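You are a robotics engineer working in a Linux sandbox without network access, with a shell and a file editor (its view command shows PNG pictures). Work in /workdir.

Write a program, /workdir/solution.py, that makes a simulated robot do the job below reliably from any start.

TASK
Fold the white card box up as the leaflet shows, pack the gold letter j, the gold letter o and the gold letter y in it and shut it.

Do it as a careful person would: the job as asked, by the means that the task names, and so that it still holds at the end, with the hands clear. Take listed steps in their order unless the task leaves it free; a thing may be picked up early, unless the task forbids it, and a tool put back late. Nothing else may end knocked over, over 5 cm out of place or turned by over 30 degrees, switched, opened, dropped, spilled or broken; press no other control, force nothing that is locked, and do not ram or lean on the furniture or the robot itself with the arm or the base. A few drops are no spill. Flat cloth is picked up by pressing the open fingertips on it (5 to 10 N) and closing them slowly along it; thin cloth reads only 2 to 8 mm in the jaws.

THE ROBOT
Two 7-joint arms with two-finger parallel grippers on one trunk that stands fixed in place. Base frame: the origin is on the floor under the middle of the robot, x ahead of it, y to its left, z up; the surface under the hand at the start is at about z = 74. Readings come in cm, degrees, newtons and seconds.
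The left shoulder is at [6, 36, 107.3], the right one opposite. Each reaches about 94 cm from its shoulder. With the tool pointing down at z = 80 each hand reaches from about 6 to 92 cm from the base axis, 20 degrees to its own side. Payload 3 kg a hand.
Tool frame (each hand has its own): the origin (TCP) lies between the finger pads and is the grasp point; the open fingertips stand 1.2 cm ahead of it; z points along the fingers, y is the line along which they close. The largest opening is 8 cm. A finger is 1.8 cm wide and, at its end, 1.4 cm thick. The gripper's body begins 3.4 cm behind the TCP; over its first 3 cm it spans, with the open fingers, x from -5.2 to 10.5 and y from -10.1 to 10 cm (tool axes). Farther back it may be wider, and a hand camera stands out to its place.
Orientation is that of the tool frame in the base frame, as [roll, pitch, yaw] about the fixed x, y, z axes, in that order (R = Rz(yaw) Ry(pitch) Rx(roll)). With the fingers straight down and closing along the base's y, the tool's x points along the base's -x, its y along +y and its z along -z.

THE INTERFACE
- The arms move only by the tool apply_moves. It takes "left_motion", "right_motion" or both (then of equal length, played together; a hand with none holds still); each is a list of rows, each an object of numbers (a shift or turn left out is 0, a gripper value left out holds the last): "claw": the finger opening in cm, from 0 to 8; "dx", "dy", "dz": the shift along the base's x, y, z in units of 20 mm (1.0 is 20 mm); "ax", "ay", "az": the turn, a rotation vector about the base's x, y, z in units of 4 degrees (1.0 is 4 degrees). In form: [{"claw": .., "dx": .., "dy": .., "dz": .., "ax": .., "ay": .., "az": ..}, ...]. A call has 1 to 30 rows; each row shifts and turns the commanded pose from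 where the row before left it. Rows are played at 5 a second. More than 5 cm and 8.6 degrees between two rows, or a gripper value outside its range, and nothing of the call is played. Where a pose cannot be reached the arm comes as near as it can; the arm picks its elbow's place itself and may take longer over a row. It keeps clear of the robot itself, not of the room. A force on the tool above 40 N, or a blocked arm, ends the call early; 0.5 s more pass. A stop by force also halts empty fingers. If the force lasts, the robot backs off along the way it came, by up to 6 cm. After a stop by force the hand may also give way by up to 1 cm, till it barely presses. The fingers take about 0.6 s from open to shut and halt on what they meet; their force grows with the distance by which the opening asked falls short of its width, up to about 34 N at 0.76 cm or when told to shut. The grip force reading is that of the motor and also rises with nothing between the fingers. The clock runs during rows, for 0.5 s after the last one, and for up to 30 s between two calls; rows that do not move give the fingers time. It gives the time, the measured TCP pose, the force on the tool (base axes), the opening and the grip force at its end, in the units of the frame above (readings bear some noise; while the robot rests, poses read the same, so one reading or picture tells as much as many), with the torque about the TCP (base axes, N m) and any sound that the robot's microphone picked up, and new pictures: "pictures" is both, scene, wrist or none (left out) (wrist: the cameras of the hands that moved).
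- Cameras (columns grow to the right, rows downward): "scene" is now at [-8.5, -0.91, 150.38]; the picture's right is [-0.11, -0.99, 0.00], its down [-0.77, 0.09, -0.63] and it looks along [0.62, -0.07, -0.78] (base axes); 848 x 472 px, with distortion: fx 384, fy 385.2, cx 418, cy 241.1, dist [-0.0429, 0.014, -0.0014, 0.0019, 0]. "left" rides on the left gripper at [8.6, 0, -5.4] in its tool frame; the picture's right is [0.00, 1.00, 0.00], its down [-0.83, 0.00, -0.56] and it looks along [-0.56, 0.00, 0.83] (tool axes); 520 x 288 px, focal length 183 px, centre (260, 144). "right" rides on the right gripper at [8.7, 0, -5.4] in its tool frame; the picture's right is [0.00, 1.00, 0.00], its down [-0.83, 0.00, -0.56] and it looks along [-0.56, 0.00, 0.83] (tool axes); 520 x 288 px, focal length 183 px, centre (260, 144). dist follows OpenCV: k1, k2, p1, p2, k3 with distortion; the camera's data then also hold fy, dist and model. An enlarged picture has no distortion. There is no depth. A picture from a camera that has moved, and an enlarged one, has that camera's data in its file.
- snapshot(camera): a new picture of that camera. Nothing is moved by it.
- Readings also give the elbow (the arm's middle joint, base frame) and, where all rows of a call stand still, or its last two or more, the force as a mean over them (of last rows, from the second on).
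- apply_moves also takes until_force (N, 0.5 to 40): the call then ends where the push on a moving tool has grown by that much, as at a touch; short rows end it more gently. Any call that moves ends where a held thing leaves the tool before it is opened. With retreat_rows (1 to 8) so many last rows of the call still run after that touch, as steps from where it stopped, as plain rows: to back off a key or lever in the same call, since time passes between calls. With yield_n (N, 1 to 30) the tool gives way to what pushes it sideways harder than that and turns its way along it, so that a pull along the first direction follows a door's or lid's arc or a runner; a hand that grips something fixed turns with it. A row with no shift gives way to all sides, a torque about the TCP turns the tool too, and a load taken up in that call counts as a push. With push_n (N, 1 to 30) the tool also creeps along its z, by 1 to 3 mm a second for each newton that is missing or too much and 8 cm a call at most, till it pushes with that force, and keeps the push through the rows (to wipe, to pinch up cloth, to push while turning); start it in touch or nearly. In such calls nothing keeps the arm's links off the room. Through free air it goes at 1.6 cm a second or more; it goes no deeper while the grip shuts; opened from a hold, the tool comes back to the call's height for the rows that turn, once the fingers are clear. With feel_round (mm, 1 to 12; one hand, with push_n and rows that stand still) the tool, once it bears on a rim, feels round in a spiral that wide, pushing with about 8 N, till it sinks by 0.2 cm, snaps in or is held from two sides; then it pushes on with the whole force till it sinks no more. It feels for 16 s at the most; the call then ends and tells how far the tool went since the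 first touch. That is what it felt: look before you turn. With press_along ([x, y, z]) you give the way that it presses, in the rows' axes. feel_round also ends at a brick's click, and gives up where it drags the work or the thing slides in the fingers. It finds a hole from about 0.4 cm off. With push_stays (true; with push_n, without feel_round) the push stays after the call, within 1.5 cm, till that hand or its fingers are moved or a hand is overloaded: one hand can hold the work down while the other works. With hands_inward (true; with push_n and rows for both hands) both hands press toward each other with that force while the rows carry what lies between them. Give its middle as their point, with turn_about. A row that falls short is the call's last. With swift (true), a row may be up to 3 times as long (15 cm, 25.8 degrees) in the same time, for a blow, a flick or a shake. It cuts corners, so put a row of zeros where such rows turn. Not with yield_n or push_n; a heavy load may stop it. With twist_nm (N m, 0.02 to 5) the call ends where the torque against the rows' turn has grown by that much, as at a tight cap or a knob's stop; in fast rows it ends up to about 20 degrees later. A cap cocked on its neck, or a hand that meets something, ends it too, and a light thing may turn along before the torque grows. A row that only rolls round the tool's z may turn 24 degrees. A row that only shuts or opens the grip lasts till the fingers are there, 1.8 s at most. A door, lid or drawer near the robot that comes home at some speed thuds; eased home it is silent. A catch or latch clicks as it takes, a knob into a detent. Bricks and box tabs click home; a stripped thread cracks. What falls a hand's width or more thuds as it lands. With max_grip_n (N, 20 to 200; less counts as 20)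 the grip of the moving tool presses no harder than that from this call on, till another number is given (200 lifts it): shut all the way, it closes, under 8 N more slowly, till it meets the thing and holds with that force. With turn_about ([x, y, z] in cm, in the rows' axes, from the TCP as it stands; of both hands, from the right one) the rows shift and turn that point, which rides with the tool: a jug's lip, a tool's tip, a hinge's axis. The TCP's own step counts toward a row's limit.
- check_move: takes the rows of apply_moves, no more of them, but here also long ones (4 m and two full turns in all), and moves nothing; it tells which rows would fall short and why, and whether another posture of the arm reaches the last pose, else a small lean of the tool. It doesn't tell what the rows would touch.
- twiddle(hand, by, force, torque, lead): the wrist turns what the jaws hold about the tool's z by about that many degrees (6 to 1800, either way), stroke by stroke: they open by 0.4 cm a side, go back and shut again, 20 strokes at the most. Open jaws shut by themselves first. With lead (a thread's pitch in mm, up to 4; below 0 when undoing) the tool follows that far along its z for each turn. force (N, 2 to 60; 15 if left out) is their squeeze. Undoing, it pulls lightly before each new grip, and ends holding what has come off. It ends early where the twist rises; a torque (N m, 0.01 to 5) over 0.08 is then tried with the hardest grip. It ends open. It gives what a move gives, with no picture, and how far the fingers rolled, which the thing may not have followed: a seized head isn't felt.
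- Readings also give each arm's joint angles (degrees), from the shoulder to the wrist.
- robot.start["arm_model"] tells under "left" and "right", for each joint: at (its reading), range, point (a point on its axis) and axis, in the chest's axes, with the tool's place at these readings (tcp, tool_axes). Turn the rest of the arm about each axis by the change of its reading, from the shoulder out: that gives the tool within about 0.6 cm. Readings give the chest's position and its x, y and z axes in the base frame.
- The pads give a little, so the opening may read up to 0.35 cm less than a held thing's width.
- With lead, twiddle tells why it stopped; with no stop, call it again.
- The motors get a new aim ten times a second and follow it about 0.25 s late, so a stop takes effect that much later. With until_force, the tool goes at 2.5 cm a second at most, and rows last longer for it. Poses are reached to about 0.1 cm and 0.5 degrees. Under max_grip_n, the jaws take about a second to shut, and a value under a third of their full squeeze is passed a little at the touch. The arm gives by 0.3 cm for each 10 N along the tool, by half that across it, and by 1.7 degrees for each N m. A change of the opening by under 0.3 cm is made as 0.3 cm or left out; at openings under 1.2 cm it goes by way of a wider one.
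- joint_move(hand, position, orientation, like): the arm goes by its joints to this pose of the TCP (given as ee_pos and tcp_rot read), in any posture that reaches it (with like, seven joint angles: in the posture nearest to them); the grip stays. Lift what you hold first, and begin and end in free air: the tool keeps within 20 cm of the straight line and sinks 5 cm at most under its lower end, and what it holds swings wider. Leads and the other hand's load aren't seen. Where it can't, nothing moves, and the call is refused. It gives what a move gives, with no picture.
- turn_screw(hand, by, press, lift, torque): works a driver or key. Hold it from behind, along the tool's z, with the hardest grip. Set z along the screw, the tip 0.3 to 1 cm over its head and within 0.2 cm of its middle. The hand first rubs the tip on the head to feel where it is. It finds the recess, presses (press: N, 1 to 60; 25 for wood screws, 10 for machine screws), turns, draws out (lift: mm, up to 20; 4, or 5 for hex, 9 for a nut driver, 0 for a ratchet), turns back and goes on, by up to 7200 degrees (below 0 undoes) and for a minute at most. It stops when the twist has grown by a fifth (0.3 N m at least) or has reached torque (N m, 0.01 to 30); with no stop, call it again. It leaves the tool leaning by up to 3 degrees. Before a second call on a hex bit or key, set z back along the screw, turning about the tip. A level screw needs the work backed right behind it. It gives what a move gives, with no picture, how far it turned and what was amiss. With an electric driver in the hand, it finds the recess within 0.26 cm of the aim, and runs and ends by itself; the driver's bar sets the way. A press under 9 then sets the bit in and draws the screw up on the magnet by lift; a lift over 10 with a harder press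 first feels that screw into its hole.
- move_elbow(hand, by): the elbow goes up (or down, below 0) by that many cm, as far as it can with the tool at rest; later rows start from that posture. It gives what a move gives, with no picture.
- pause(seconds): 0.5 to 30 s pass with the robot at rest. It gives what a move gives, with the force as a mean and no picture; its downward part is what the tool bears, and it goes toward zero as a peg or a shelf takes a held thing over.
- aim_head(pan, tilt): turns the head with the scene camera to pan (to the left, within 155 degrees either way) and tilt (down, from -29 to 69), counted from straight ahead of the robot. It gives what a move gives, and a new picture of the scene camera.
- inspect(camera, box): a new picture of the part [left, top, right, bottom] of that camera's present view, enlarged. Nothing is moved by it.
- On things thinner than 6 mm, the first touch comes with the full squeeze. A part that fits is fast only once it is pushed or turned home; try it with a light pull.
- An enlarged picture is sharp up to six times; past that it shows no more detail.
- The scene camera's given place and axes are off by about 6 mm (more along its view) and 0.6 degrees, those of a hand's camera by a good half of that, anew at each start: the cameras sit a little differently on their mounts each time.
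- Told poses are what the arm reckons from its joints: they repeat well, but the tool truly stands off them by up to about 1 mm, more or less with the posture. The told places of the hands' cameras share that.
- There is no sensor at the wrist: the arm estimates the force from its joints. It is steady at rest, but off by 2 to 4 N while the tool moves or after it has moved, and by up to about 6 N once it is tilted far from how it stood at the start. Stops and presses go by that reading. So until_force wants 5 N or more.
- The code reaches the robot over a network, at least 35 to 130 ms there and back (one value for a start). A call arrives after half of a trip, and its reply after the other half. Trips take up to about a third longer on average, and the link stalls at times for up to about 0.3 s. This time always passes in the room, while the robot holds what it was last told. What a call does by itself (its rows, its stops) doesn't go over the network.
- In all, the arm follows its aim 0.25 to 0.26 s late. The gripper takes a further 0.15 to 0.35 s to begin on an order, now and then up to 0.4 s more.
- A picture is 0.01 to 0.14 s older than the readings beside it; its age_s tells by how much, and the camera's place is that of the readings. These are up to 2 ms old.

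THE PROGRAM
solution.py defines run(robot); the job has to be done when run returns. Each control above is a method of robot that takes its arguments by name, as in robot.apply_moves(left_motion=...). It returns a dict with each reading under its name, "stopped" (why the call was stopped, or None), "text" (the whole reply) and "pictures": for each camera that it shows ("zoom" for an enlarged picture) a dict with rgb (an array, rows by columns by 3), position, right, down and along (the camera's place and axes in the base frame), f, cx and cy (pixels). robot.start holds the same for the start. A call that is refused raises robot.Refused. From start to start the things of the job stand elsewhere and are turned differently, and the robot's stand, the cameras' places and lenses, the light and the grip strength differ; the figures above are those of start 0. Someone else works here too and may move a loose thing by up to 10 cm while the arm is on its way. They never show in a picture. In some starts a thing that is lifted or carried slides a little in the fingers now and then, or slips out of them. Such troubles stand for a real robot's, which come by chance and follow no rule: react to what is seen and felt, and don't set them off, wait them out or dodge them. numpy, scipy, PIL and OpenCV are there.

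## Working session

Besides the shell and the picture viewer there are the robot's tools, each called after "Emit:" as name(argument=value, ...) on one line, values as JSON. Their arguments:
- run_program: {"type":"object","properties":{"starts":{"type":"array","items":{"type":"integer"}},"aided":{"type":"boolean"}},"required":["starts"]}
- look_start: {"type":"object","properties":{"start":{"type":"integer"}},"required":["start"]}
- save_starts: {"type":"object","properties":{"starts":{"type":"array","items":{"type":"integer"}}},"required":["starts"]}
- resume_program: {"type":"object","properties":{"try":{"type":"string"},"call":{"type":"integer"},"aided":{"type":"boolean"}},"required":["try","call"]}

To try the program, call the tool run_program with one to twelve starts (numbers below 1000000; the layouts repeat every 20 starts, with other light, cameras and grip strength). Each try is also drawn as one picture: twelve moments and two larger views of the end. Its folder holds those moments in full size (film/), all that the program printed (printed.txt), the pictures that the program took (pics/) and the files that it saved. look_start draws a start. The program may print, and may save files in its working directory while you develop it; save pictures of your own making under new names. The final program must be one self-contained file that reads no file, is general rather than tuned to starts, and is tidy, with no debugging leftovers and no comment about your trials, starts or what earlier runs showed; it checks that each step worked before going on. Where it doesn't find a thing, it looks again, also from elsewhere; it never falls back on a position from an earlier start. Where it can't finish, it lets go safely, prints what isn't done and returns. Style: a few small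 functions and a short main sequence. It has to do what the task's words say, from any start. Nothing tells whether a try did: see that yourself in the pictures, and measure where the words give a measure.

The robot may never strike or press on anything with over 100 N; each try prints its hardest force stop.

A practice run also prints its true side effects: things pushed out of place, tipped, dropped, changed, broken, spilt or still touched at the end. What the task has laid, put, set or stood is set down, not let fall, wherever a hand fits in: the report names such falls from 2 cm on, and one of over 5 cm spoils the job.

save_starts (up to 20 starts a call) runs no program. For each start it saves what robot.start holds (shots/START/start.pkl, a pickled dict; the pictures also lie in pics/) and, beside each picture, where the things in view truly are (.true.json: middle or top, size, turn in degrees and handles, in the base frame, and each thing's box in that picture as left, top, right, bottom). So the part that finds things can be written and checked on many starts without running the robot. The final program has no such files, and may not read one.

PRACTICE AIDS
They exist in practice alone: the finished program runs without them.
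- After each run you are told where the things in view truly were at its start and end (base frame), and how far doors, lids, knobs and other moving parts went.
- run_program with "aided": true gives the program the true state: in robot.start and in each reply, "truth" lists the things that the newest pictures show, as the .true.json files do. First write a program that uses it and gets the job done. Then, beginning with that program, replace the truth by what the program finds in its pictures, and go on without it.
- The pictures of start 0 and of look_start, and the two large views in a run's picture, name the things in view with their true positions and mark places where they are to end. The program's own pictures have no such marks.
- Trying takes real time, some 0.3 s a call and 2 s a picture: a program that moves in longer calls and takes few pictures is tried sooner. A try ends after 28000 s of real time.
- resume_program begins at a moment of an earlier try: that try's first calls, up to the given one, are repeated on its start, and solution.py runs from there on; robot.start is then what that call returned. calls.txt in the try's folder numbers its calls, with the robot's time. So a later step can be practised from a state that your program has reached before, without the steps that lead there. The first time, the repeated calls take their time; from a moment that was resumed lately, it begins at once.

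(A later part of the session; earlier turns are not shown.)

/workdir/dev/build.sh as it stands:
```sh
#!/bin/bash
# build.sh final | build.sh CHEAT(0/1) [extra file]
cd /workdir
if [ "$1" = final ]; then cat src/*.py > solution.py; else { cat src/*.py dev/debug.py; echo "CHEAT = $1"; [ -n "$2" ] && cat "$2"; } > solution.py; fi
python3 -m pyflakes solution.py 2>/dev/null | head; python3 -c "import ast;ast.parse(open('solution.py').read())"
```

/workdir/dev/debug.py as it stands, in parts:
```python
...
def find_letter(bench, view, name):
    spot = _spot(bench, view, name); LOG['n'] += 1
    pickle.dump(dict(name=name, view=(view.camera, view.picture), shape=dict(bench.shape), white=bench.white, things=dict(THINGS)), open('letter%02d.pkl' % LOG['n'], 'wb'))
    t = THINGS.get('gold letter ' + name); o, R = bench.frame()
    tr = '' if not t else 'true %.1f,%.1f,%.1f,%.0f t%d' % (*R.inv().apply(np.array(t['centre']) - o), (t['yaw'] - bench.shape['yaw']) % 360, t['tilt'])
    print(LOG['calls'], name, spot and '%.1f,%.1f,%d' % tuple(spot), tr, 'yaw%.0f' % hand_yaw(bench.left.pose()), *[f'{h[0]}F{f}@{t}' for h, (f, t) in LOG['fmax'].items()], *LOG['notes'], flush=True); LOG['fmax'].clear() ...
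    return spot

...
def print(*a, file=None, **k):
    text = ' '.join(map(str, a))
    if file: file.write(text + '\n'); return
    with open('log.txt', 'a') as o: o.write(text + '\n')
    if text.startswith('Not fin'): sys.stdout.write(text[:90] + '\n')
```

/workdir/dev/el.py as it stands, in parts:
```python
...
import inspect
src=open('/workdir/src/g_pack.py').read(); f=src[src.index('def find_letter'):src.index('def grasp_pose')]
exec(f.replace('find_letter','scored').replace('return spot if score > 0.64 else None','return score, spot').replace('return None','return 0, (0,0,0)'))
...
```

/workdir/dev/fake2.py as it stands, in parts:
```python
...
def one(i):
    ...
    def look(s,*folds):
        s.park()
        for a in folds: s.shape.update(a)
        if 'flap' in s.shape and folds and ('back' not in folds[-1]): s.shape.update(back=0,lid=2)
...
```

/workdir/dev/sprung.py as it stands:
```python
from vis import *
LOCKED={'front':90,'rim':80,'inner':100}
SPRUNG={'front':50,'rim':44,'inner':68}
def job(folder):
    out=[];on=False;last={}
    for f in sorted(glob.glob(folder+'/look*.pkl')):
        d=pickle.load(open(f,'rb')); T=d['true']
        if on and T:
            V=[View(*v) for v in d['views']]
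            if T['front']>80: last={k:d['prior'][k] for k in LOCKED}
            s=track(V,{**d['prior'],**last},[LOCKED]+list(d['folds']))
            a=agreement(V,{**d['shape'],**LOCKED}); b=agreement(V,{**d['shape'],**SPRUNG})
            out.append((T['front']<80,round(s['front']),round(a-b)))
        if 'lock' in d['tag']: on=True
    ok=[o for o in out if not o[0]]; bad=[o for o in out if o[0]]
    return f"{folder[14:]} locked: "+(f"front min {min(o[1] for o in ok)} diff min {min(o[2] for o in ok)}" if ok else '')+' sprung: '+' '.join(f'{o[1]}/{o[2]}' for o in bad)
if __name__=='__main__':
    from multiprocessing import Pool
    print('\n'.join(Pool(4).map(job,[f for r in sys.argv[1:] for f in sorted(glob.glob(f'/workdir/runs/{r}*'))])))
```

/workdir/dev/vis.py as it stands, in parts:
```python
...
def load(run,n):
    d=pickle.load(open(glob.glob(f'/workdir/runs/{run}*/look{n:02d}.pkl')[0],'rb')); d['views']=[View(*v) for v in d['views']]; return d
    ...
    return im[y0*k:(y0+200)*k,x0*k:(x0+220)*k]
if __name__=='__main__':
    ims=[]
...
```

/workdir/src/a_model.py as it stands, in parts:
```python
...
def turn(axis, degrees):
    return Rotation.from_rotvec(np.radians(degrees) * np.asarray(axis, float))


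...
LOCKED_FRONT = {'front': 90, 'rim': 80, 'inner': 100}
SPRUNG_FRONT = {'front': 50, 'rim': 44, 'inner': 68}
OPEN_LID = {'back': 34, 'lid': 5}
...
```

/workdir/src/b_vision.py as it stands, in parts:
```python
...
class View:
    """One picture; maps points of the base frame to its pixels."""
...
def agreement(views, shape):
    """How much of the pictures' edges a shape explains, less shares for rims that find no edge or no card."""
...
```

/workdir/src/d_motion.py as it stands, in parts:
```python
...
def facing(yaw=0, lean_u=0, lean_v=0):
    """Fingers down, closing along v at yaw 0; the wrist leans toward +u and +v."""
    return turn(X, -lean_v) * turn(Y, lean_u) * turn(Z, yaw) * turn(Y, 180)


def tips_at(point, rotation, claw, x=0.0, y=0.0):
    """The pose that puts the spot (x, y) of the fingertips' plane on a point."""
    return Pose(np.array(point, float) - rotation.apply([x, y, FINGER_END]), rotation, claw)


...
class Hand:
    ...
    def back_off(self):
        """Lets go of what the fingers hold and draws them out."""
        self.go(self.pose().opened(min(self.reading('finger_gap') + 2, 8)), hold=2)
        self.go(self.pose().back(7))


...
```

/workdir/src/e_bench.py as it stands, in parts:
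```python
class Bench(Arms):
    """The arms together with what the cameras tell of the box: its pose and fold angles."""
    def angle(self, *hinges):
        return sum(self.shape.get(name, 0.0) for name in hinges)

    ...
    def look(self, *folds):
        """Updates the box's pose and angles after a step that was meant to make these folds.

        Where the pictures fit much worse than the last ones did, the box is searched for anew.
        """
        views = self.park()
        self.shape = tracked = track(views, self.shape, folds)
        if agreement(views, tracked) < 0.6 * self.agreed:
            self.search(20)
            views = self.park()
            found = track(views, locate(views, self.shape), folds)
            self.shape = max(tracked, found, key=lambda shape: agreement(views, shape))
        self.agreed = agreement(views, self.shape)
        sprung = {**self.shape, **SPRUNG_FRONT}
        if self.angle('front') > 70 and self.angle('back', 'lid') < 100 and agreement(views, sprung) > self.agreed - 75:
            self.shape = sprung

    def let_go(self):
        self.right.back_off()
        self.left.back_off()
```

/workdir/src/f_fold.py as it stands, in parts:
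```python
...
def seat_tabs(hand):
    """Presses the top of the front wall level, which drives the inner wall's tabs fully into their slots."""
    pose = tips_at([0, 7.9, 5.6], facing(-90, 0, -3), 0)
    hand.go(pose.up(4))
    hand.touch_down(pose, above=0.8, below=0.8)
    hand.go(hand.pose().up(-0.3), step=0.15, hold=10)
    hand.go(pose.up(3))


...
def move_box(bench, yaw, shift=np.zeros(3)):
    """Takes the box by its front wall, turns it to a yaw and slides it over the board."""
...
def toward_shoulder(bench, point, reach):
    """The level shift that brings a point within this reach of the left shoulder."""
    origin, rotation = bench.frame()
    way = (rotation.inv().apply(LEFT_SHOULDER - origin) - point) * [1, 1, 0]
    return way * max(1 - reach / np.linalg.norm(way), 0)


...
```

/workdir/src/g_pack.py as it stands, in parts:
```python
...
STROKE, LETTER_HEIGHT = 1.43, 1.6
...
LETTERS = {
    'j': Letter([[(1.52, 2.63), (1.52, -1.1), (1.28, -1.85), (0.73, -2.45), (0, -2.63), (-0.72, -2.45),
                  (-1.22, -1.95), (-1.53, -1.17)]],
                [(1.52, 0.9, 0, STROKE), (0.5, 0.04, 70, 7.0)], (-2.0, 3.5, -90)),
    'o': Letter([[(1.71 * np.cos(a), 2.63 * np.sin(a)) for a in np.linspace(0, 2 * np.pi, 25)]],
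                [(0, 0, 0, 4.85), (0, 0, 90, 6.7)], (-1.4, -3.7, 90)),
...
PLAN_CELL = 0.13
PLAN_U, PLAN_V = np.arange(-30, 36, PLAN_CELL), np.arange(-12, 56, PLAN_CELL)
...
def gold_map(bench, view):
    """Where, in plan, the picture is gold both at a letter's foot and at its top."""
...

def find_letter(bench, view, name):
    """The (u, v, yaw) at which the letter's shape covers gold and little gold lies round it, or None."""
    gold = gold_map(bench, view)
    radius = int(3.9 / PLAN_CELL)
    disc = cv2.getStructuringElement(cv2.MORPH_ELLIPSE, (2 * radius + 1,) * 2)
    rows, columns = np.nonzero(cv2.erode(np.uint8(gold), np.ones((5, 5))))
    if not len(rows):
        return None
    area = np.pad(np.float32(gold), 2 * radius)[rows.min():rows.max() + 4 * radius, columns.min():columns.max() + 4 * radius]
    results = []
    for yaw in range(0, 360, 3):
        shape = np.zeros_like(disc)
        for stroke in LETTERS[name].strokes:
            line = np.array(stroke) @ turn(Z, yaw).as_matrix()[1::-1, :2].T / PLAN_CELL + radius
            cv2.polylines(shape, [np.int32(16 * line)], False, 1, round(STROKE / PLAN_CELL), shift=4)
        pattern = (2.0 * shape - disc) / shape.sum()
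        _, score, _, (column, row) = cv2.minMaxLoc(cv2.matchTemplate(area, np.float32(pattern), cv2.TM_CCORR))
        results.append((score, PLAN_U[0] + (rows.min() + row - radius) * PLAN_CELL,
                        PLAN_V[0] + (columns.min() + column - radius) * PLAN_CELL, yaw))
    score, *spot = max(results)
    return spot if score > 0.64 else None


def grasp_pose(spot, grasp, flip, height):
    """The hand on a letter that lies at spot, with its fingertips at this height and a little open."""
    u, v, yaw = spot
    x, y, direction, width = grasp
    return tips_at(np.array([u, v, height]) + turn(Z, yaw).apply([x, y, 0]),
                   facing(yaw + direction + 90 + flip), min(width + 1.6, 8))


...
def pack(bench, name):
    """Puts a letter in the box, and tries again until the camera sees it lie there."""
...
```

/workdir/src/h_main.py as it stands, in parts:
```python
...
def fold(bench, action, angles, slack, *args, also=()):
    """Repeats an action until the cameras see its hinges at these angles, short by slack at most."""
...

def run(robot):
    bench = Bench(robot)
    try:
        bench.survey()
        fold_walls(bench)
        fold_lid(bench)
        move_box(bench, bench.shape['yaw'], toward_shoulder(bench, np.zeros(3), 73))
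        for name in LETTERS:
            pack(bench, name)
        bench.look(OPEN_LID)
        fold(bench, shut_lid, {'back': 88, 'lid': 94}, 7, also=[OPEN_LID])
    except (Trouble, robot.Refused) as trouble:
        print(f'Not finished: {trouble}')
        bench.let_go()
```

```bash
cd /workdir; python3 - <<'EOF'
s=open('src/g_pack.py').read()
a=s.index('def find_letter'); b=s.index('def grasp_pose')
s=s[:a]+'''def letter_mask(name, centre, yaw, size, width):
    """A picture of this size in which the letter, drawn with strokes of this width, lies at centre (row, column)."""
    mask = np.zeros(size, np.uint8)
    for stroke in LETTERS[name].strokes:
        line = np.array(stroke) @ turn(Z, yaw).as_matrix()[1::-1, :2].T / PLAN_CELL + centre[::-1]
        cv2.polylines(mask, [np.int32(16 * line)], False, 1, round(width / PLAN_CELL), shift=4)
    return mask


def match_letter(gold, name):
    """The score, cell and yaw at which the letter's shape covers most gold and least gold lies along it."""
    radius = int(4.8 / PLAN_CELL)
    column, row, width, height = cv2.boundingRect(cv2.erode(np.uint8(gold), np.ones((5, 5))))
    area = np.pad(np.float32(gold), radius)[row:row + height + 2 * radius + 1, column:column + width + 2 * radius + 1]
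    results = []
    for yaw in range(0, 360, 3):
        shape, halo = (letter_mask(name, (radius, radius), yaw, (2 * radius + 1,) * 2, w) for w in (STROKE, STROKE + 1.6))
        pattern = np.float32((2.0 * shape - halo) / shape.sum())
        _, score, _, (right, down) = cv2.minMaxLoc(cv2.matchTemplate(area, pattern, cv2.TM_CCORR))
        results.append((score, (row + down, column + right), yaw))
    return max(results)


def find_letter(bench, view, name):
    """The letter's (u, v, yaw), or None. The o and then the y are sought first and struck out, as the j fits into them."""
    gold = gold_map(bench, view)
    for other in 'oyj':
        score, cell, yaw = match_letter(gold, other)
        if other == name:
            return (PLAN_U[cell[0]], PLAN_V[cell[1]], yaw) if score > 0.6 else None
        if score > 0.6:
            gold = gold & (letter_mask(other, cell, yaw, gold.shape, STROKE + 0.5) == 0)


'''+s[b:]
open('src/g_pack.py','w').write(s)
EOF
cat > dev/el2.py <<'EOF'
# el2.py RUN..: letter finder on saved views -> /tmp/el2.pkl
from vis import *
class B: pass
def job(fn):
    d=pickle.load(open(fn,'rb')); b=B(); b.shape=d['shape']; b.white=d['white']; v=View(*d['view']); o=[]
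    R=turn(Z,-b.shape['yaw']); O=np.array([b.shape[k] for k in 'xyz']); gold=gold_map(b,v)
    for n in 'oyj':
        sc,cell,yaw=match_letter(gold,n); t=d['things'].get('gold letter '+n)
        if sc>0.6: gold=gold&(letter_mask(n,cell,yaw,gold.shape,STROKE+.5)==0)
        if not t: continue
        p=R.apply(np.array(t['centre'])-O); e=np.hypot(PLAN_U[cell[0]]-p[0],PLAN_V[cell[1]]-p[1]); ey=(yaw-t['yaw']+b.shape['yaw']+90)%180-90
        o.append((fn[14:],n,n==d['name'],sc,e,ey))
    return o
if __name__=='__main__':
    from multiprocessing import Pool
    t=time.time(); fs=[f for r in sys.argv[1:] for f in sorted(glob.glob(f'/workdir/runs/{r}*/letter*.pkl'))]
    R=sum(Pool(2).map(job,fs),[]); pickle.dump(R,open('/tmp/el2.pkl','wb')); print(len(fs),'views',(time.time()-t)*2/len(fs),'s each')
    for n in 'joy':
        T=np.array([r[3:] for r in R if r[1]==n and r[2] and r[4]<1]); F=sorted([(round(r[3],2),r[0][:3]+r[0][9:-4].replace('/letter','/')) for r in R if r[1]==n and r[4]>=1.5])
        print(n,len(T),'true low',np.round(np.sort(T[:,0])[:8],2),'med',np.median(T[:,0]).round(2),'err95',np.percentile(T[:,1],95).round(2),np.percentile(abs(T[:,2]),95).round(0),'false high',F[-6:])
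EOF
cd dev; python3 el2.py 081 082 083
```

```text
238 views 0.40668884645990966 s each
j 76 true low [0.69 0.71 0.71 0.72 0.72 0.72 0.73 0.74] med 0.81 err95 0.25 4.0 false high [(0.58, '082110/36'), (0.61, '082116/34'), (0.62, '082116/29'), (0.62, '082116/31'), (0.71, '082116/30'), (0.72, '082116/38')]
o 66 true low [0.69 0.69 0.69 0.69 0.7  0.71 0.72 0.72] med 0.81 err95 0.35 18.0 false high [(0.54, '08188/33'), (0.54, '08190/27'), (0.54, '082108/24'), (0.54, '082110/26'), (0.54, '083110/26'), (0.54, '08388/26')]
y 75 true low [0.54 0.71 0.73 0.73 0.74 0.74 0.74 0.74] med 0.81 err95 0.32 4.0 false high [(0.53, '082110/26'), (0.53, '082116/27'), (0.53, '082116/28'), (0.53, '083110/26'), (0.53, '083116/27'), (0.56, '082116/38')]
```

```bash
cd /workdir/dev; python3 - <<'EOF'
import pickle,numpy as np
R=pickle.load(open('/tmp/el2.pkl','rb'))
print([(r[0][-6:-4],r[1],round(r[3],2),round(r[4],1)) for r in R if r[0].startswith('083_start96') and r[1] in 'jo'])
print([(r[0][:3]+r[0][9:-4].replace('/letter','/'),round(r[5])) for r in R if r[1]=='o' and r[2] and r[4]<1 and abs(r[5])>7])
EOF
for r in 081 082 083; do cat ../runs/${r}_*/log.txt; done | grep -E "^[0-9]+ o [-0-9]" | awk '{split($3,a,","); split($5,b,","); d=(a[3]-b[4]+450)%180-90; if (d>7||d<-7) printf "%d ", d}'; echo; python3 el2.py 072 077 078
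```

```text
[('26', 'o', 0.82, np.float64(0.1)), ('26', 'j', 0.83, np.float64(0.2)), ('27', 'o', 0.6, np.float64(0.2)), ('27', 'j', 0.85, np.float64(0.2)), ('29', 'o', 0.0, np.float64(49.9)), ('29', 'j', 0.0, np.float64(50.7)), ('30', 'o', 0.69, np.float64(0.1)), ('30', 'j', 0.82, np.float64(0.2)), ('31', 'o', 0.62, np.float64(0.2)), ('31', 'j', 0.76, np.float64(0.1)), ('32', 'o', 0.77, np.float64(0.1)), ('32', 'j', 0.79, np.float64(0.1))]
[('08185/38', 21), ('08187/34', 11), ('08188/37', 18), ('08190/31', 15), ('08191/29', 16), ('08196/35', 9), ('08197/29', 13), ('08199/33', 17), ('082108/28', 16), ('082110/30', 17), ('082113/34', 19), ('082116/33', 13), ('083110/30', 16), ('083112/31', 17), ('083113/29', 10), ('083116/31', 12), ('083117/28', 21), ('08388/30', 17)]
21 11 18 15 16 9 13 17 16 17 19 13 16 17 10 12 21 17 
172 views 0.32450984799584676 s each
j 70 true low [0.73 0.74 0.74 0.76 0.77 0.77 0.77 0.78] med 0.84 err95 0.25 4.0 false high [(0.52, '07744/34'), (0.52, '07861/33'), (0.52, '07864/32'), (0.53, '07230/33'), (0.53, '07862/30'), (0.55, '07861/31')]
o 44 true low [0.69 0.7  0.71 0.71 0.71 0.72 0.72 0.72] med 0.84 err95 0.33 17.0 false high [(0.54, '07861/24'), (0.54, '07874/30'), (0.55, '07744/26'), (0.55, '07864/27'), (0.55, '07866/30'), (0.56, '07744/29')]
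y 44 true low [0.74 0.75 0.76 0.77 0.78 0.78 0.78 0.78] med 0.81 err95 0.26 3.0 false high [(0.51, '07743/26'), (0.51, '07753/27'), (0.53, '07861/24'), (0.53, '07866/30'), (0.55, '07755/27'), (0.55, '07862/25')]
```

```bash
cd /workdir; python3 - <<'EOF'
def sub(f,a,b,n=1):
    s=open(f).read(); assert s.count(a)>=1,(f,a); open(f,'w').write(s.replace(a,b,n))
F='src/f_fold.py'
sub(F,'''    """Presses the top of the front wall level, which drives the inner wall's tabs fully into their slots."""
    pose = tips_at([0, 7.9, 5.6], facing(-90, 0, -3), 0)''','''    """Presses on the top of the inner wall, which drives its tabs fully into their slots."""
    pose = tips_at([0, 6.95, 5.6], facing(-90), 0)''')
sub('src/e_bench.py','''        self.agreed = agreement(views, self.shape)
        sprung = {**self.shape, **SPRUNG_FRONT}
        if self.angle('front') > 70 and self.angle('back', 'lid') < 100 and agreement(views, sprung) > self.agreed - 75:
            self.shape = sprung
''','''        if self.angle('front') > 70 and self.angle('back', 'lid') < 100:
            locked, sprung = ({**self.shape, **front} for front in (LOCKED_FRONT, SPRUNG_FRONT))
            self.shape = locked if agreement(views, locked) > agreement(views, sprung) + 75 else sprung
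        self.agreed = agreement(views, self.shape)
''')
sub('src/e_bench.py','''        Where the pictures fit much worse than the last ones did, the box is searched for anew.
''','''        Where the pictures fit much worse than the last ones did, the box is searched for anew.
        An upright front wall counts as locked only if that fits them clearly better than a sprung one.
''')
sub('src/e_bench.py','''        self.right.back_off()
        self.left.back_off()
''','''        for hand in (self.right, self.left):
            with suppress(Trouble):
                hand.back_off()
''')
H='src/h_main.py'
s=open(H).read(); s=s[:s.index('def run(robot)')]+'''def pack_letters(bench):
    move_box(bench, bench.shape['yaw'], toward_shoulder(bench, np.zeros(3), 73))
    for name in LETTERS:
        pack(bench, name)


def shut_box(bench):
    bench.look(OPEN_LID)
    fold(bench, shut_lid, {'back': 88, 'lid': 94}, 7, also=[OPEN_LID])


def run(robot):
    bench = Bench(robot)
    steps = [Bench.survey, fold_walls, fold_lid, pack_letters, shut_box]
    try:
        while steps:
            steps[0](bench)
            del steps[0]
    except (Trouble, robot.Refused) as trouble:
        print(f'Not finished: {trouble}. Not done:', ', '.join(step.__name__.replace('_', ' ') for step in steps))
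        bench.let_go()
'''
open(H,'w').write(s)
EOF
python3 dev/fake2.py 0 | cut -c1-200; dev/build.sh 0
```

```text
0 (56,-12) arms 0.6@lock_front_wallhh | leaf 1.1@pull_closerr | reach 11.5@fold_earl | near 4.1@fold_wingr | joint -6.5@shut_boxr2 0.2@lock_front_walll2 1.7@raise_folded_lidl2 3.1@shut_boxl2
```

Emit:
run_program(starts=[120,121,122,123,124,125,126,127,131,134,135,138], aided=true)

```text
start 120: the program ran to its end; ended at 871 s after 360 calls; force stops 0; side effects: none; picture: runs/084_start120/film.png
truly, at the start (base frame, cm): white card box middle [56.5, -11.9, 75.3], turned 177.0 degrees; gold letter j middle [72.7, 12.4, 76.0], turned -86.0 degrees; white card box inside top [56.5, -12.1, 75.5], turned 177.0 degrees; gold letter o middle [58.1, 14.6, 76.0], turned -97.0 degrees; gold letter y middle [49.2, 15.1, 76.0], turned -148.0 degrees; white card box back wall middle [56.0, -22.7, 75.3], turned to -0.0 degrees (shut 90.0, open 0.0); white card box lid middle [55.5, -33.0, 75.3], turned to 0.0 degrees (shut 90.0, open 0.0); white card box right lid wing middle [45.3, -32.9, 75.3], turned to 0.0 degrees (shut 90.0, open 0.0); white card box right back ear middle [44.7, -22.1, 75.3], turned to 0.0 degrees (shut 90.0, open 0.0); white card box left lid wing middle [65.7, -33.8, 75.3], turned to 0.0 degrees (shut 90.0, open 0.0); white card box left back ear middle [67.3, -23.2, 75.3], turned to 0.0 degrees (shut 90.0, open 0.0); white card box lid flap middle [55.0, -42.8, 75.3], turned to 0.0 degrees (shut 90.0, open 0.0); packing board middle [67.2, -15.1, 74.6], turned -93.0 degrees; white card box right side middle [45.2, -11.4, 75.3], turned to -0.0 degrees (shut 90.0, open 0.0); white card box left side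 middle [67.8, -12.5, 75.3], turned to -0.0 degrees (shut 90.0, open 0.0); red t-shirt middle [76.0, 37.5, 77.6], its own corners (two of the hem, then the upper outer ends) [[75.6, 45.4, 74.5], [76.4, 38.2, 74.5], [66.2, 32.6, 74.5], [83.7, 43.0, 74.5]], the middle of its top edge [73.7, 29.1, 74.9], 20% lying open
truly, at the end (base frame, cm): white card box wall top middle [53.1, -5.3, 80.7], turned to 82.3 degrees (shut 90.0, open 0.0); white card box front wall middle [53.1, -5.0, 78.0], turned to 89.5 degrees (shut 90.0, open 0.0); white card box inner wall middle [53.1, -5.7, 78.1], turned to 96.9 degrees (shut 90.0, open 0.0); white card box lid flap middle [53.1, -6.2, 77.8], turned to 85.1 degrees (shut 90.0, open 0.0); white card box lid middle [53.3, -13.9, 80.3], turned to 94.7 degrees (shut 90.0, open 0.0); white card box right lid wing middle [45.0, -13.8, 78.3], turned to 89.6 degrees (shut 90.0, open 0.0); white card box right side middle [44.6, -13.3, 78.0], turned to 89.7 degrees (shut 90.0, open 0.0); white card box left side middle [61.9, -13.0, 78.0], turned to 90.0 degrees (shut 90.0, open 0.0); white card box back wall middle [53.4, -21.4, 78.0], turned to 87.8 degrees (shut 90.0, open 0.0); packing board middle [67.2, -15.2, 74.6], turned -93.0 degrees; box leaflet middle [82.9, -15.9, 88.5], turned -93.0 degrees
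truly, parts that move: white card box back wall turns from 90 (shut) to 0 (open) degrees: -0 at the start, -2.3 to 90.5 on the way, 87.8 at the end; white card box lid turns from 90 (shut) to 0 (open) degrees: 0 at the start, -1 to 94.7 on the way, 94.7 at the end; white card box right lid wing turns from 90 (shut) to 0 (open) degrees: 0 at the start, 0 to 154.7 on the way, 89.6 at the end; white card box right back ear turns from 90 (shut) to 0 (open) degrees: 0 at the start, -20 to 158.4 on the way, 89.8 at the end; white card box left lid wing turns from 90 (shut) to 0 (open) degrees: 0 at the start, 0 to 157.1 on the way, 91.2 at the end; white card box left back ear turns from 90 (shut) to 0 (open) degrees: 0 at the start, -16.7 to 155.3 on the way, 89.5 at the end; white card box lid flap turns from 90 (shut) to 0 (open) degrees: 0 at the start, -9.9 to 114.3 on the way, 85.1 at the end; white card box right side turns from 90 (shut) to 0 (open) degrees: -0 at the start, -1.8 to 145 on the way, 89.7 at the end

start 121: the program ran to its end; ended at 901 s after 360 calls; force stops 0; side effects: none; picture: runs/084_start121/film.png
truly, at the start (base frame, cm): white card box middle [53.7, -10.5, 75.3], turned -176.0 degrees; gold letter j middle [69.0, 21.5, 76.0], turned 82.0 degrees; white card box inside top [53.8, -10.6, 75.5], turned -176.0 degrees; gold letter o middle [57.5, 19.0, 76.0], turned -94.0 degrees; gold letter y middle [48.4, 21.0, 76.0], turned -3.0 degrees; white card box back wall middle [54.5, -21.3, 75.3], turned to -0.0 degrees (shut 90.0, open 0.0); white card box left back ear middle [65.8, -20.4, 75.3], turned to 0.0 degrees (shut 90.0, open 0.0); white card box left side middle [65.0, -9.7, 75.3], turned to -0.0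 degrees (shut 90.0, open 0.0); white card box lid middle [55.2, -31.5, 75.3], turned to 0.0 degrees (shut 90.0, open 0.0); white card box left lid wing middle [65.5, -31.1, 75.3], turned to 0.0 degrees (shut 90.0, open 0.0); packing board middle [67.8, -10.2, 74.6], turned -90.0 degrees; white card box right back ear middle [43.2, -22.0, 75.3], turned to 0.0 degrees (shut 90.0, open 0.0); box leaflet middle [83.4, -10.4, 88.5], turned -90.0 degrees; white card box right lid wing middle [45.0, -32.6, 75.3], turned to 0.0 degrees (shut 90.0, open 0.0); white card box right side middle [42.4, -11.3, 75.3], turned to -0.0 degrees (shut 90.0, open 0.0); white card box lid flap middle [55.9, -41.3, 75.3], turned to 0.0 degrees (shut 90.0, open 0.0)
truly, at the end (base frame, cm): white card box wall top middle [53.1, -4.2, 80.7], turned to 83.1 degrees (shut 90.0, open 0.0); white card box front wall middle [53.1, -3.9, 78.0], turned to 89.5 degrees (shut 90.0, open 0.0); white card box inner wall middle [53.2, -4.6, 78.1], turned to 96.1 degrees (shut 90.0, open 0.0); white card box lid flap middle [53.3, -5.0, 77.8], turned to 85.1 degrees (shut 90.0, open 0.0); white card box lid middle [54.4, -12.6, 80.3], turned to 94.7 degrees (shut 90.0, open 0.0); white card box left side middle [62.8, -10.7, 78.0], turned to 90.0 degrees (shut 90.0, open 0.0); white card box right lid wing middle [46.3, -13.6, 78.3], turned to 91.3 degrees (shut 90.0, open 0.0); white card box right side middle [45.7, -13.2, 78.0], turned to 89.7 degrees (shut 90.0, open 0.0); white card box back wall middle [55.5, -20.1, 78.0], turned to 87.8 degrees (shut 90.0, open 0.0); packing board middle [67.8, -10.3, 74.6], turned -90.0 degrees; box leaflet middle [83.5, -10.4, 88.5], turned -90.0 degrees
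truly, parts that move: white card box back wall turns from 90 (shut) to 0 (open) degrees: -0 at the start, -2.5 to 90.6 on the way, 87.8 at the end; white card box left back ear turns from 90 (shut) to 0 (open) degrees: 0 at the start, -19 to 151.7 on the way, 89.5 at the end; white card box left side turns from 90 (shut) to 0 (open) degrees: -0 at the start, -0 to 144.7 on the way, 90 at the end; white card box lid turns from 90 (shut) to 0 (open) degrees: 0 at the start, -1.1 to 94.7 on the way, 94.7 at the end; white card box left lid wing turns from 90 (shut) to 0 (open) degrees: 0 at the start, 0 to 155.2 on the way, 90.3 at the end; white card box right back ear turns from 90 (shut) to 0 (open) degrees: 0 at the start, -16 to 159.1 on the way, 89.7 at the end; white card box right lid wing turns from 90 (shut) to 0 (open) degrees: 0 at the start, 0 to 157.4 on the way, 91.3 at the end; white card box right side turns from 90 (shut) to 0 (open) degrees: -0 at the start, -1.3 to 143.5 on the way, 89.7 at the end

start 122: the program ran to its end; ended at 844 s after 348 calls; force stops 0; side effects: none; picture: runs/084_start122/film.png
truly, at the start (base frame, cm): white card box middle [56.1, -15.8, 75.3], turned -175.0 degrees; gold letter j middle [67.2, 11.3, 76.0], turned 5.0 degrees; white card box inside top [56.1, -15.9, 75.5], turned -175.0 degrees; gold letter o middle [52.8, 12.1, 76.0], turned -71.0 degrees; gold letter y middle [39.8, 11.5, 76.0], turned -34.0 degrees; white card box back wall middle [57.0, -26.5, 75.3], turned to -0.0 degrees (shut 90.0, open 0.0); white card box inner wall middle [54.6, 0.9, 75.3], turned to -0.0 degrees (shut 90.0, open 0.0); white card box right back ear middle [45.7, -27.5, 75.3], turned to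 0.0 degrees (shut 90.0, open 0.0); white card box right side middle [44.8, -16.7, 75.3], turned to -0.0 degrees (shut 90.0, open 0.0); white card box left back ear middle [68.3, -25.5, 75.3], turned to 0.0 degrees (shut 90.0, open 0.0); white card box left side middle [67.3, -14.8, 75.3], turned to -0.0 degrees (shut 90.0, open 0.0); white card box lid middle [57.9, -36.8, 75.3], turned to 0.0 degrees (shut 90.0, open 0.0); packing board middle [67.0, -17.5, 74.6], turned -85.0 degrees; white card box wall top middle [54.8, -2.0, 75.3], turned to -0.0 degrees (shut 90.0, open 0.0); box leaflet middle [82.7, -16.1, 88.5], turned -85.0 degrees; white card box right lid wing middle [47.7, -38.0, 75.3], turned to 0.0 degrees (shut 90.0, open 0.0)
truly, at the end (base frame, cm): white card box wall top middle [51.4, -9.2, 80.7], turned to 80.5 degrees (shut 90.0, open 0.0); white card box front wall middle [51.3, -8.8, 78.0], turned to 89.5 degrees (shut 90.0, open 0.0); white card box inner wall middle [51.4, -9.5, 78.1], turned to 98.6 degrees (shut 90.0, open 0.0); white card box lid flap middle [51.5, -10.0, 77.8], turned to 85.1 degrees (shut 90.0, open 0.0); white card box lid middle [52.5, -17.6, 80.3], turned to 94.7 degrees (shut 90.0, open 0.0); white card box right lid wing middle [44.4, -18.5, 78.3], turned to 89.3 degrees (shut 90.0, open 0.0); white card box right side middle [43.9, -18.1, 78.0], turned to 89.7 degrees (shut 90.0, open 0.0); white card box left side middle [61.0, -15.8, 78.0], turned to 90.1 degrees (shut 90.0, open 0.0); white card box back wall middle [53.6, -25.1, 78.0], turned to 87.7 degrees (shut 90.0, open 0.0); packing board middle [67.1, -17.5, 74.6], turned -85.0 degrees; box leaflet middle [82.7, -16.2, 88.5], turned -85.0 degrees
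truly, parts that move: white card box back wall turns from 90 (shut) to 0 (open) degrees: -0 at the start, -2.4 to 90.6 on the way, 87.7 at the end; white card box inner wall turns from 90 (shut) to 0 (open) degrees: -0 at the start, -4 to 109.1 on the way, 98.6 at the end; white card box right back ear turns from 90 (shut) to 0 (open) degrees: 0 at the start, -20.3 to 156.6 on the way, 89.5 at the end; white card box right side turns from 90 (shut) to 0 (open) degrees: -0 at the start, -1.5 to 145.2 on the way, 89.7 at the end; white card box left back ear turns from 90 (shut) to 0 (open) degrees: 0 at the start, -20.9 to 155 on the way, 89.5 at the end; white card box left side turns from 90 (shut) to 0 (open) degrees: -0 at the start, -0 to 145.4 on the way, 90.1 at the end; white card box lid turns from 90 (shut) to 0 (open) degrees: 0 at the start, -1.1 to 94.7 on the way, 94.7 at the end; white card box wall top turns from 90 (shut) to 0 (open) degrees: -0 at the start, -0.4 to 97.7 on the way, 80.5 at the end

start 123: the program ran to its end; ended at 887 s after 364 calls; force stops 0; side effects: none; picture: runs/084_start123/film.png
truly, at the start (base frame, cm): white card box middle [62.8, -24.3, 75.3], turned -176.0 degrees; gold letter j middle [74.5, 3.3, 76.0], turned -164.0 degrees; white card box inside top [62.8, -24.4, 75.5], turned -176.0 degrees; gold letter o middle [82.1, 9.2, 76.0], turned -3.0 degrees; gold letter y middle [52.4, 8.1, 76.0], turned 74.0 degrees; white card box right back ear middle [52.3, -35.8, 75.3], turned to 0.0 degrees (shut 90.0, open 0.0); white card box right side middle [51.5, -25.1, 75.3], turned to 0.0 degrees (shut 90.0, open 0.0); white card box back wall middle [63.6, -35.1, 75.3], turned to -0.0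 degrees (shut 90.0, open 0.0); white card box right lid wing middle [54.1, -46.4, 75.3], turned to 0.0 degrees (shut 90.0, open 0.0); white card box lid middle [64.3, -45.3, 75.3], turned to -0.0 degrees (shut 90.0, open 0.0); white card box right front ear middle [50.8, -14.3, 75.3], turned to -0.0 degrees (shut 90.0, open 0.0); white card box left back ear middle [74.8, -34.2, 75.3], turned to 0.0 degrees (shut 90.0, open 0.0); white card box front wall middle [62.0, -13.5, 75.3], turned to -0.0 degrees (shut 90.0, open 0.0); white card box lid flap middle [65.0, -55.2, 75.3], turned to -0.0 degrees (shut 90.0, open 0.0); white card box left side middle [74.1, -23.5, 75.3], turned to -0.0 degrees (shut 90.0, open 0.0); white card box left lid wing middle [74.5, -44.9, 75.3], turned to 0.0 degrees (shut 90.0, open 0.0)
truly, at the end (base frame, cm): white card box wall top middle [54.2, -11.2, 80.7], turned to 83.1 degrees (shut 90.0, open 0.0); white card box front wall middle [54.3, -10.8, 78.0], turned to 89.5 degrees (shut 90.0, open 0.0); white card box inner wall middle [54.2, -11.5, 78.1], turned to 96.1 degrees (shut 90.0, open 0.0); white card box lid flap middle [54.2, -12.0, 77.8], turned to 85.1 degrees (shut 90.0, open 0.0); white card box lid middle [54.1, -19.7, 80.3], turned to 94.7 degrees (shut 90.0, open 0.0); white card box right lid wing middle [45.9, -19.3, 78.3], turned to 89.7 degrees (shut 90.0, open 0.0); white card box right side middle [45.4, -18.8, 78.0], turned to 89.7 degrees (shut 90.0, open 0.0); white card box left side middle [62.7, -19.2, 78.0], turned to 90.2 degrees (shut 90.0, open 0.0); white card box back wall middle [53.9, -27.3, 78.0], turned to 87.8 degrees (shut 90.0, open 0.0); packing board middle [74.6, -16.8, 74.6],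 turned -88.0 degrees; box leaflet middle [90.4, -16.2, 88.5], turned -88.0 degrees
truly, parts that move: white card box right back ear turns from 90 (shut) to 0 (open) degrees: 0 at the start, -13.5 to 159.2 on the way, 89.8 at the end; white card box right side turns from 90 (shut) to 0 (open) degrees: 0 at the start, -2.6 to 142.5 on the way, 89.7 at the end; white card box back wall turns from 90 (shut) to 0 (open) degrees: -0 at the start, -0.3 to 90.6 on the way, 87.8 at the end; white card box right lid wing turns from 90 (shut) to 0 (open) degrees: 0 at the start, 0 to 154.9 on the way, 89.7 at the end; white card box lid turns from 90 (shut) to 0 (open) degrees: -0 at the start, -1.1 to 94.7 on the way, 94.7 at the end; white card box right front ear turns from 90 (shut) to 0 (open) degrees: -0 at the start, -13.3 to 149.7 on the way, 89.6 at the end; white card box left back ear turns from 90 (shut) to 0 (open) degrees: 0 at the start, -17.9 to 155.2 on the way, 89.5 at the end; white card box front wall turns from 90 (shut) to 0 (open) degrees: -0 at the start, -0.1 to 90.6 on the way, 89.5 at the end

start 124: the program ran to its end; ended at 1366 s after 551 calls; force stops 12, the hardest at 57 N; side effects: none; picture: runs/084_start124/film.png
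truly, at the start (base frame, cm): white card box middle [57.3, -2.0, 75.3], turned 179.0 degrees; gold letter j middle [68.7, 28.4, 76.0], turned -104.0 degrees; white card box inside top [57.3, -2.1, 75.5], turned 179.0 degrees; gold letter o middle [56.3, 26.6, 76.0], turned -87.0 degrees; gold letter y middle [65.5, 20.5, 76.0], turned 82.0 degrees; white card box right side middle [45.9, -1.8, 75.3], turned to -0.0 degrees (shut 90.0, open 0.0); white card box right back ear middle [45.9, -12.6, 75.3], turned to 0.0 degrees (shut 90.0, open 0.0); white card box back wall middle [57.2, -12.8, 75.3], turned to -0.0 degrees (shut 90.0, open 0.0); white card box right front ear middle [46.1, 8.9, 75.3], turned to -0.0 degrees (shut 90.0, open 0.0); white card box front wall middle [57.4, 8.9, 75.3], turned to -0.0 degrees (shut 90.0, open 0.0); white card box wall top middle [57.4, 11.9, 75.3], turned to -0.0 degrees (shut 90.0, open 0.0); white card box right lid wing middle [46.8, -23.3, 75.3], turned to 0.0 degrees (shut 90.0, open 0.0); white card box left side middle [68.6, -2.1, 75.3], turned to -0.0 degrees (shut 90.0, open 0.0); packing board middle [68.0, -4.7, 74.6], turned -91.0 degrees; white card box inner wall middle [57.4, 14.8, 75.3], turned to -0.0 degrees (shut 90.0, open 0.0); white card box lid middle [57.0, -23.1, 75.3], turned to 0.0 degrees (shut 90.0, open 0.0)
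truly, at the end (base frame, cm): white card box wall top middle [56.3, 5.3, 80.7], turned to 81.8 degrees (shut 90.0, open 0.0); white card box front wall middle [56.3, 5.6, 78.0], turned to 89.5 degrees (shut 90.0, open 0.0); white card box inner wall middle [56.2, 4.9, 78.1], turned to 97.3 degrees (shut 90.0, open 0.0); white card box right side middle [46.9, -1.7, 78.0], turned to 89.7 degrees (shut 90.0, open 0.0); white card box right lid wing middle [47.3, -2.2, 78.3], turned to 91.3 degrees (shut 90.0, open 0.0); white card box lid middle [55.4, -3.2, 80.3], turned to 94.7 degrees (shut 90.0, open 0.0); white card box back wall middle [54.7, -10.7, 78.0], turned to 87.8 degrees (shut 90.0, open 0.0); white card box left side middle [64.1, -3.3, 78.0], turned to 89.7 degrees (shut 90.0, open 0.0); packing board middle [68.1, -4.8, 74.6], turned -91.0 degrees; box leaflet middle [83.8, -4.9, 88.5], turned -91.0 degrees
truly, parts that move: white card box right side turns from 90 (shut) to 0 (open) degrees: -0 at the start, -1.9 to 143.1 on the way, 89.7 at the end; white card box right back ear turns from 90 (shut) to 0 (open) degrees: 0 at the start, -14.8 to 157.4 on the way, 89.8 at the end; white card box back wall turns from 90 (shut) to 0 (open) degrees: -0 at the start, -2.4 to 90.5 on the way, 87.8 at the end; white card box right front ear turns from 90 (shut) to 0 (open) degrees: -0 at the start, -14.6 to 149.1 on the way, 89.6 at the end; white card box front wall turns from 90 (shut) to 0 (open) degrees: -0 at the start, -0.1 to 90.6 on the way, 89.5 at the end; white card box wall top turns from 90 (shut) to 0 (open) degrees: -0 at the start, -0.4 to 97.8 on the way, 81.8 at the end; white card box right lid wing turns from 90 (shut) to 0 (open)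 degrees: 0 at the start, 0 to 157.9 on the way, 91.3 at the end; white card box left side turns from 90 (shut) to 0 (open) degrees: -0 at the start, -0 to 145 on the way, 89.7 at the end

start 125: the program ran to its end; ended at 912 s after 378 calls; force stops 0; side effects: none; picture: runs/084_start125/film.png
truly, at the start (base frame, cm): white card box middle [53.5, -14.7, 75.3], turned 180.0 degrees; gold letter j middle [71.7, 13.8, 76.0], turned 172.0 degrees; white card box inside top [53.5, -14.9, 75.5], turned 180.0 degrees; gold letter o middle [53.9, 11.8, 76.0], turned -94.0 degrees; gold letter y middle [43.8, 10.8, 76.0], turned 97.0 degrees; white card box back wall middle [53.4, -25.6, 75.3], turned to -0.0 degrees (shut 90.0, open 0.0); white card box right back ear middle [42.1, -25.4, 75.3], turned to 0.0 degrees (shut 90.0, open 0.0); white card box lid middle [53.3, -35.9, 75.3], turned to 0.0 degrees (shut 90.0, open 0.0); white card box right side middle [42.1, -14.7, 75.3], turned to -0.0 degrees (shut 90.0, open 0.0); white card box left back ear middle [64.7, -25.6, 75.3], turned to 0.0 degrees (shut 90.0, open 0.0); white card box right lid wing middle [43.1, -36.1, 75.3], turned to 0.0 degrees (shut 90.0, open 0.0); packing board middle [64.2, -17.5, 74.6], turned -90.0 degrees; white card box left side middle [64.8, -14.8, 75.3], turned to -0.0 degrees (shut 90.0, open 0.0); white card box left lid wing middle [63.6, -36.3, 75.3], turned to 0.0 degrees (shut 90.0, open 0.0); box leaflet middle [79.9, -17.6, 88.5], turned -90.0 degrees; white card box front wall middle [53.5, -3.9, 75.3], turned to -0.0 degrees (shut 90.0, open 0.0)
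truly, at the end (base frame, cm): white card box wall top middle [51.3, -8.4, 80.7], turned to 81.2 degrees (shut 90.0, open 0.0); white card box front wall middle [51.3, -8.0, 78.0], turned to 89.5 degrees (shut 90.0, open 0.0); white card box inner wall middle [51.3, -8.7, 78.1], turned to 97.9 degrees (shut 90.0, open 0.0); white card box lid flap middle [51.3, -9.2, 77.8], turned to 85.1 degrees (shut 90.0, open 0.0); white card box lid middle [51.6, -16.9, 80.3], turned to 94.7 degrees (shut 90.0, open 0.0); white card box left side middle [60.2, -15.9, 78.0], turned to 89.9 degrees (shut 90.0, open 0.0); white card box right lid wing middle [43.4, -16.9, 78.3], turned to 89.5 degrees (shut 90.0, open 0.0); white card box right side middle [42.9, -16.5, 78.0], turned to 89.7 degrees (shut 90.0, open 0.0); white card box back wall middle [51.8, -24.5, 78.0], turned to 87.8 degrees (shut 90.0, open 0.0); packing board middle [64.3, -17.5, 74.6], turned -90.0 degrees; box leaflet middle [80.0, -17.6, 88.5], turned -90.0 degrees
truly, parts that move: white card box back wall turns from 90 (shut) to 0 (open) degrees: -0 at the start, -2.4 to 90.5 on the way, 87.8 at the end; white card box right back ear turns from 90 (shut) to 0 (open) degrees: 0 at the start, -20.6 to 156.9 on the way, 89.8 at the end; white card box lid turns from 90 (shut) to 0 (open) degrees: 0 at the start, -1.1 to 94.7 on the way, 94.7 at the end; white card box right side turns from 90 (shut) to 0 (open) degrees: -0 at the start, -0.6 to 145.3 on the way, 89.7 at the end; white card box left back ear turns from 90 (shut) to 0 (open) degrees: 0 at the start, -17.1 to 153.5 on the way, 89.5 at the end; white card box right lid wing turns from 90 (shut) to 0 (open) degrees: 0 at the start, 0 to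 154.3 on the way, 89.5 at the end; white card box left side turns from 90 (shut) to 0 (open) degrees: -0 at the start, -0.1 to 143.9 on the way, 89.9 at the end; white card box left lid wing turns from 90 (shut) to 0 (open) degrees: 0 at the start, 0 to 155.2 on the way, 90 at the end

start 126: the program ran to its end; ended at 916 s after 364 calls; force stops 0; side effects: none; picture: runs/084_start126/film.png
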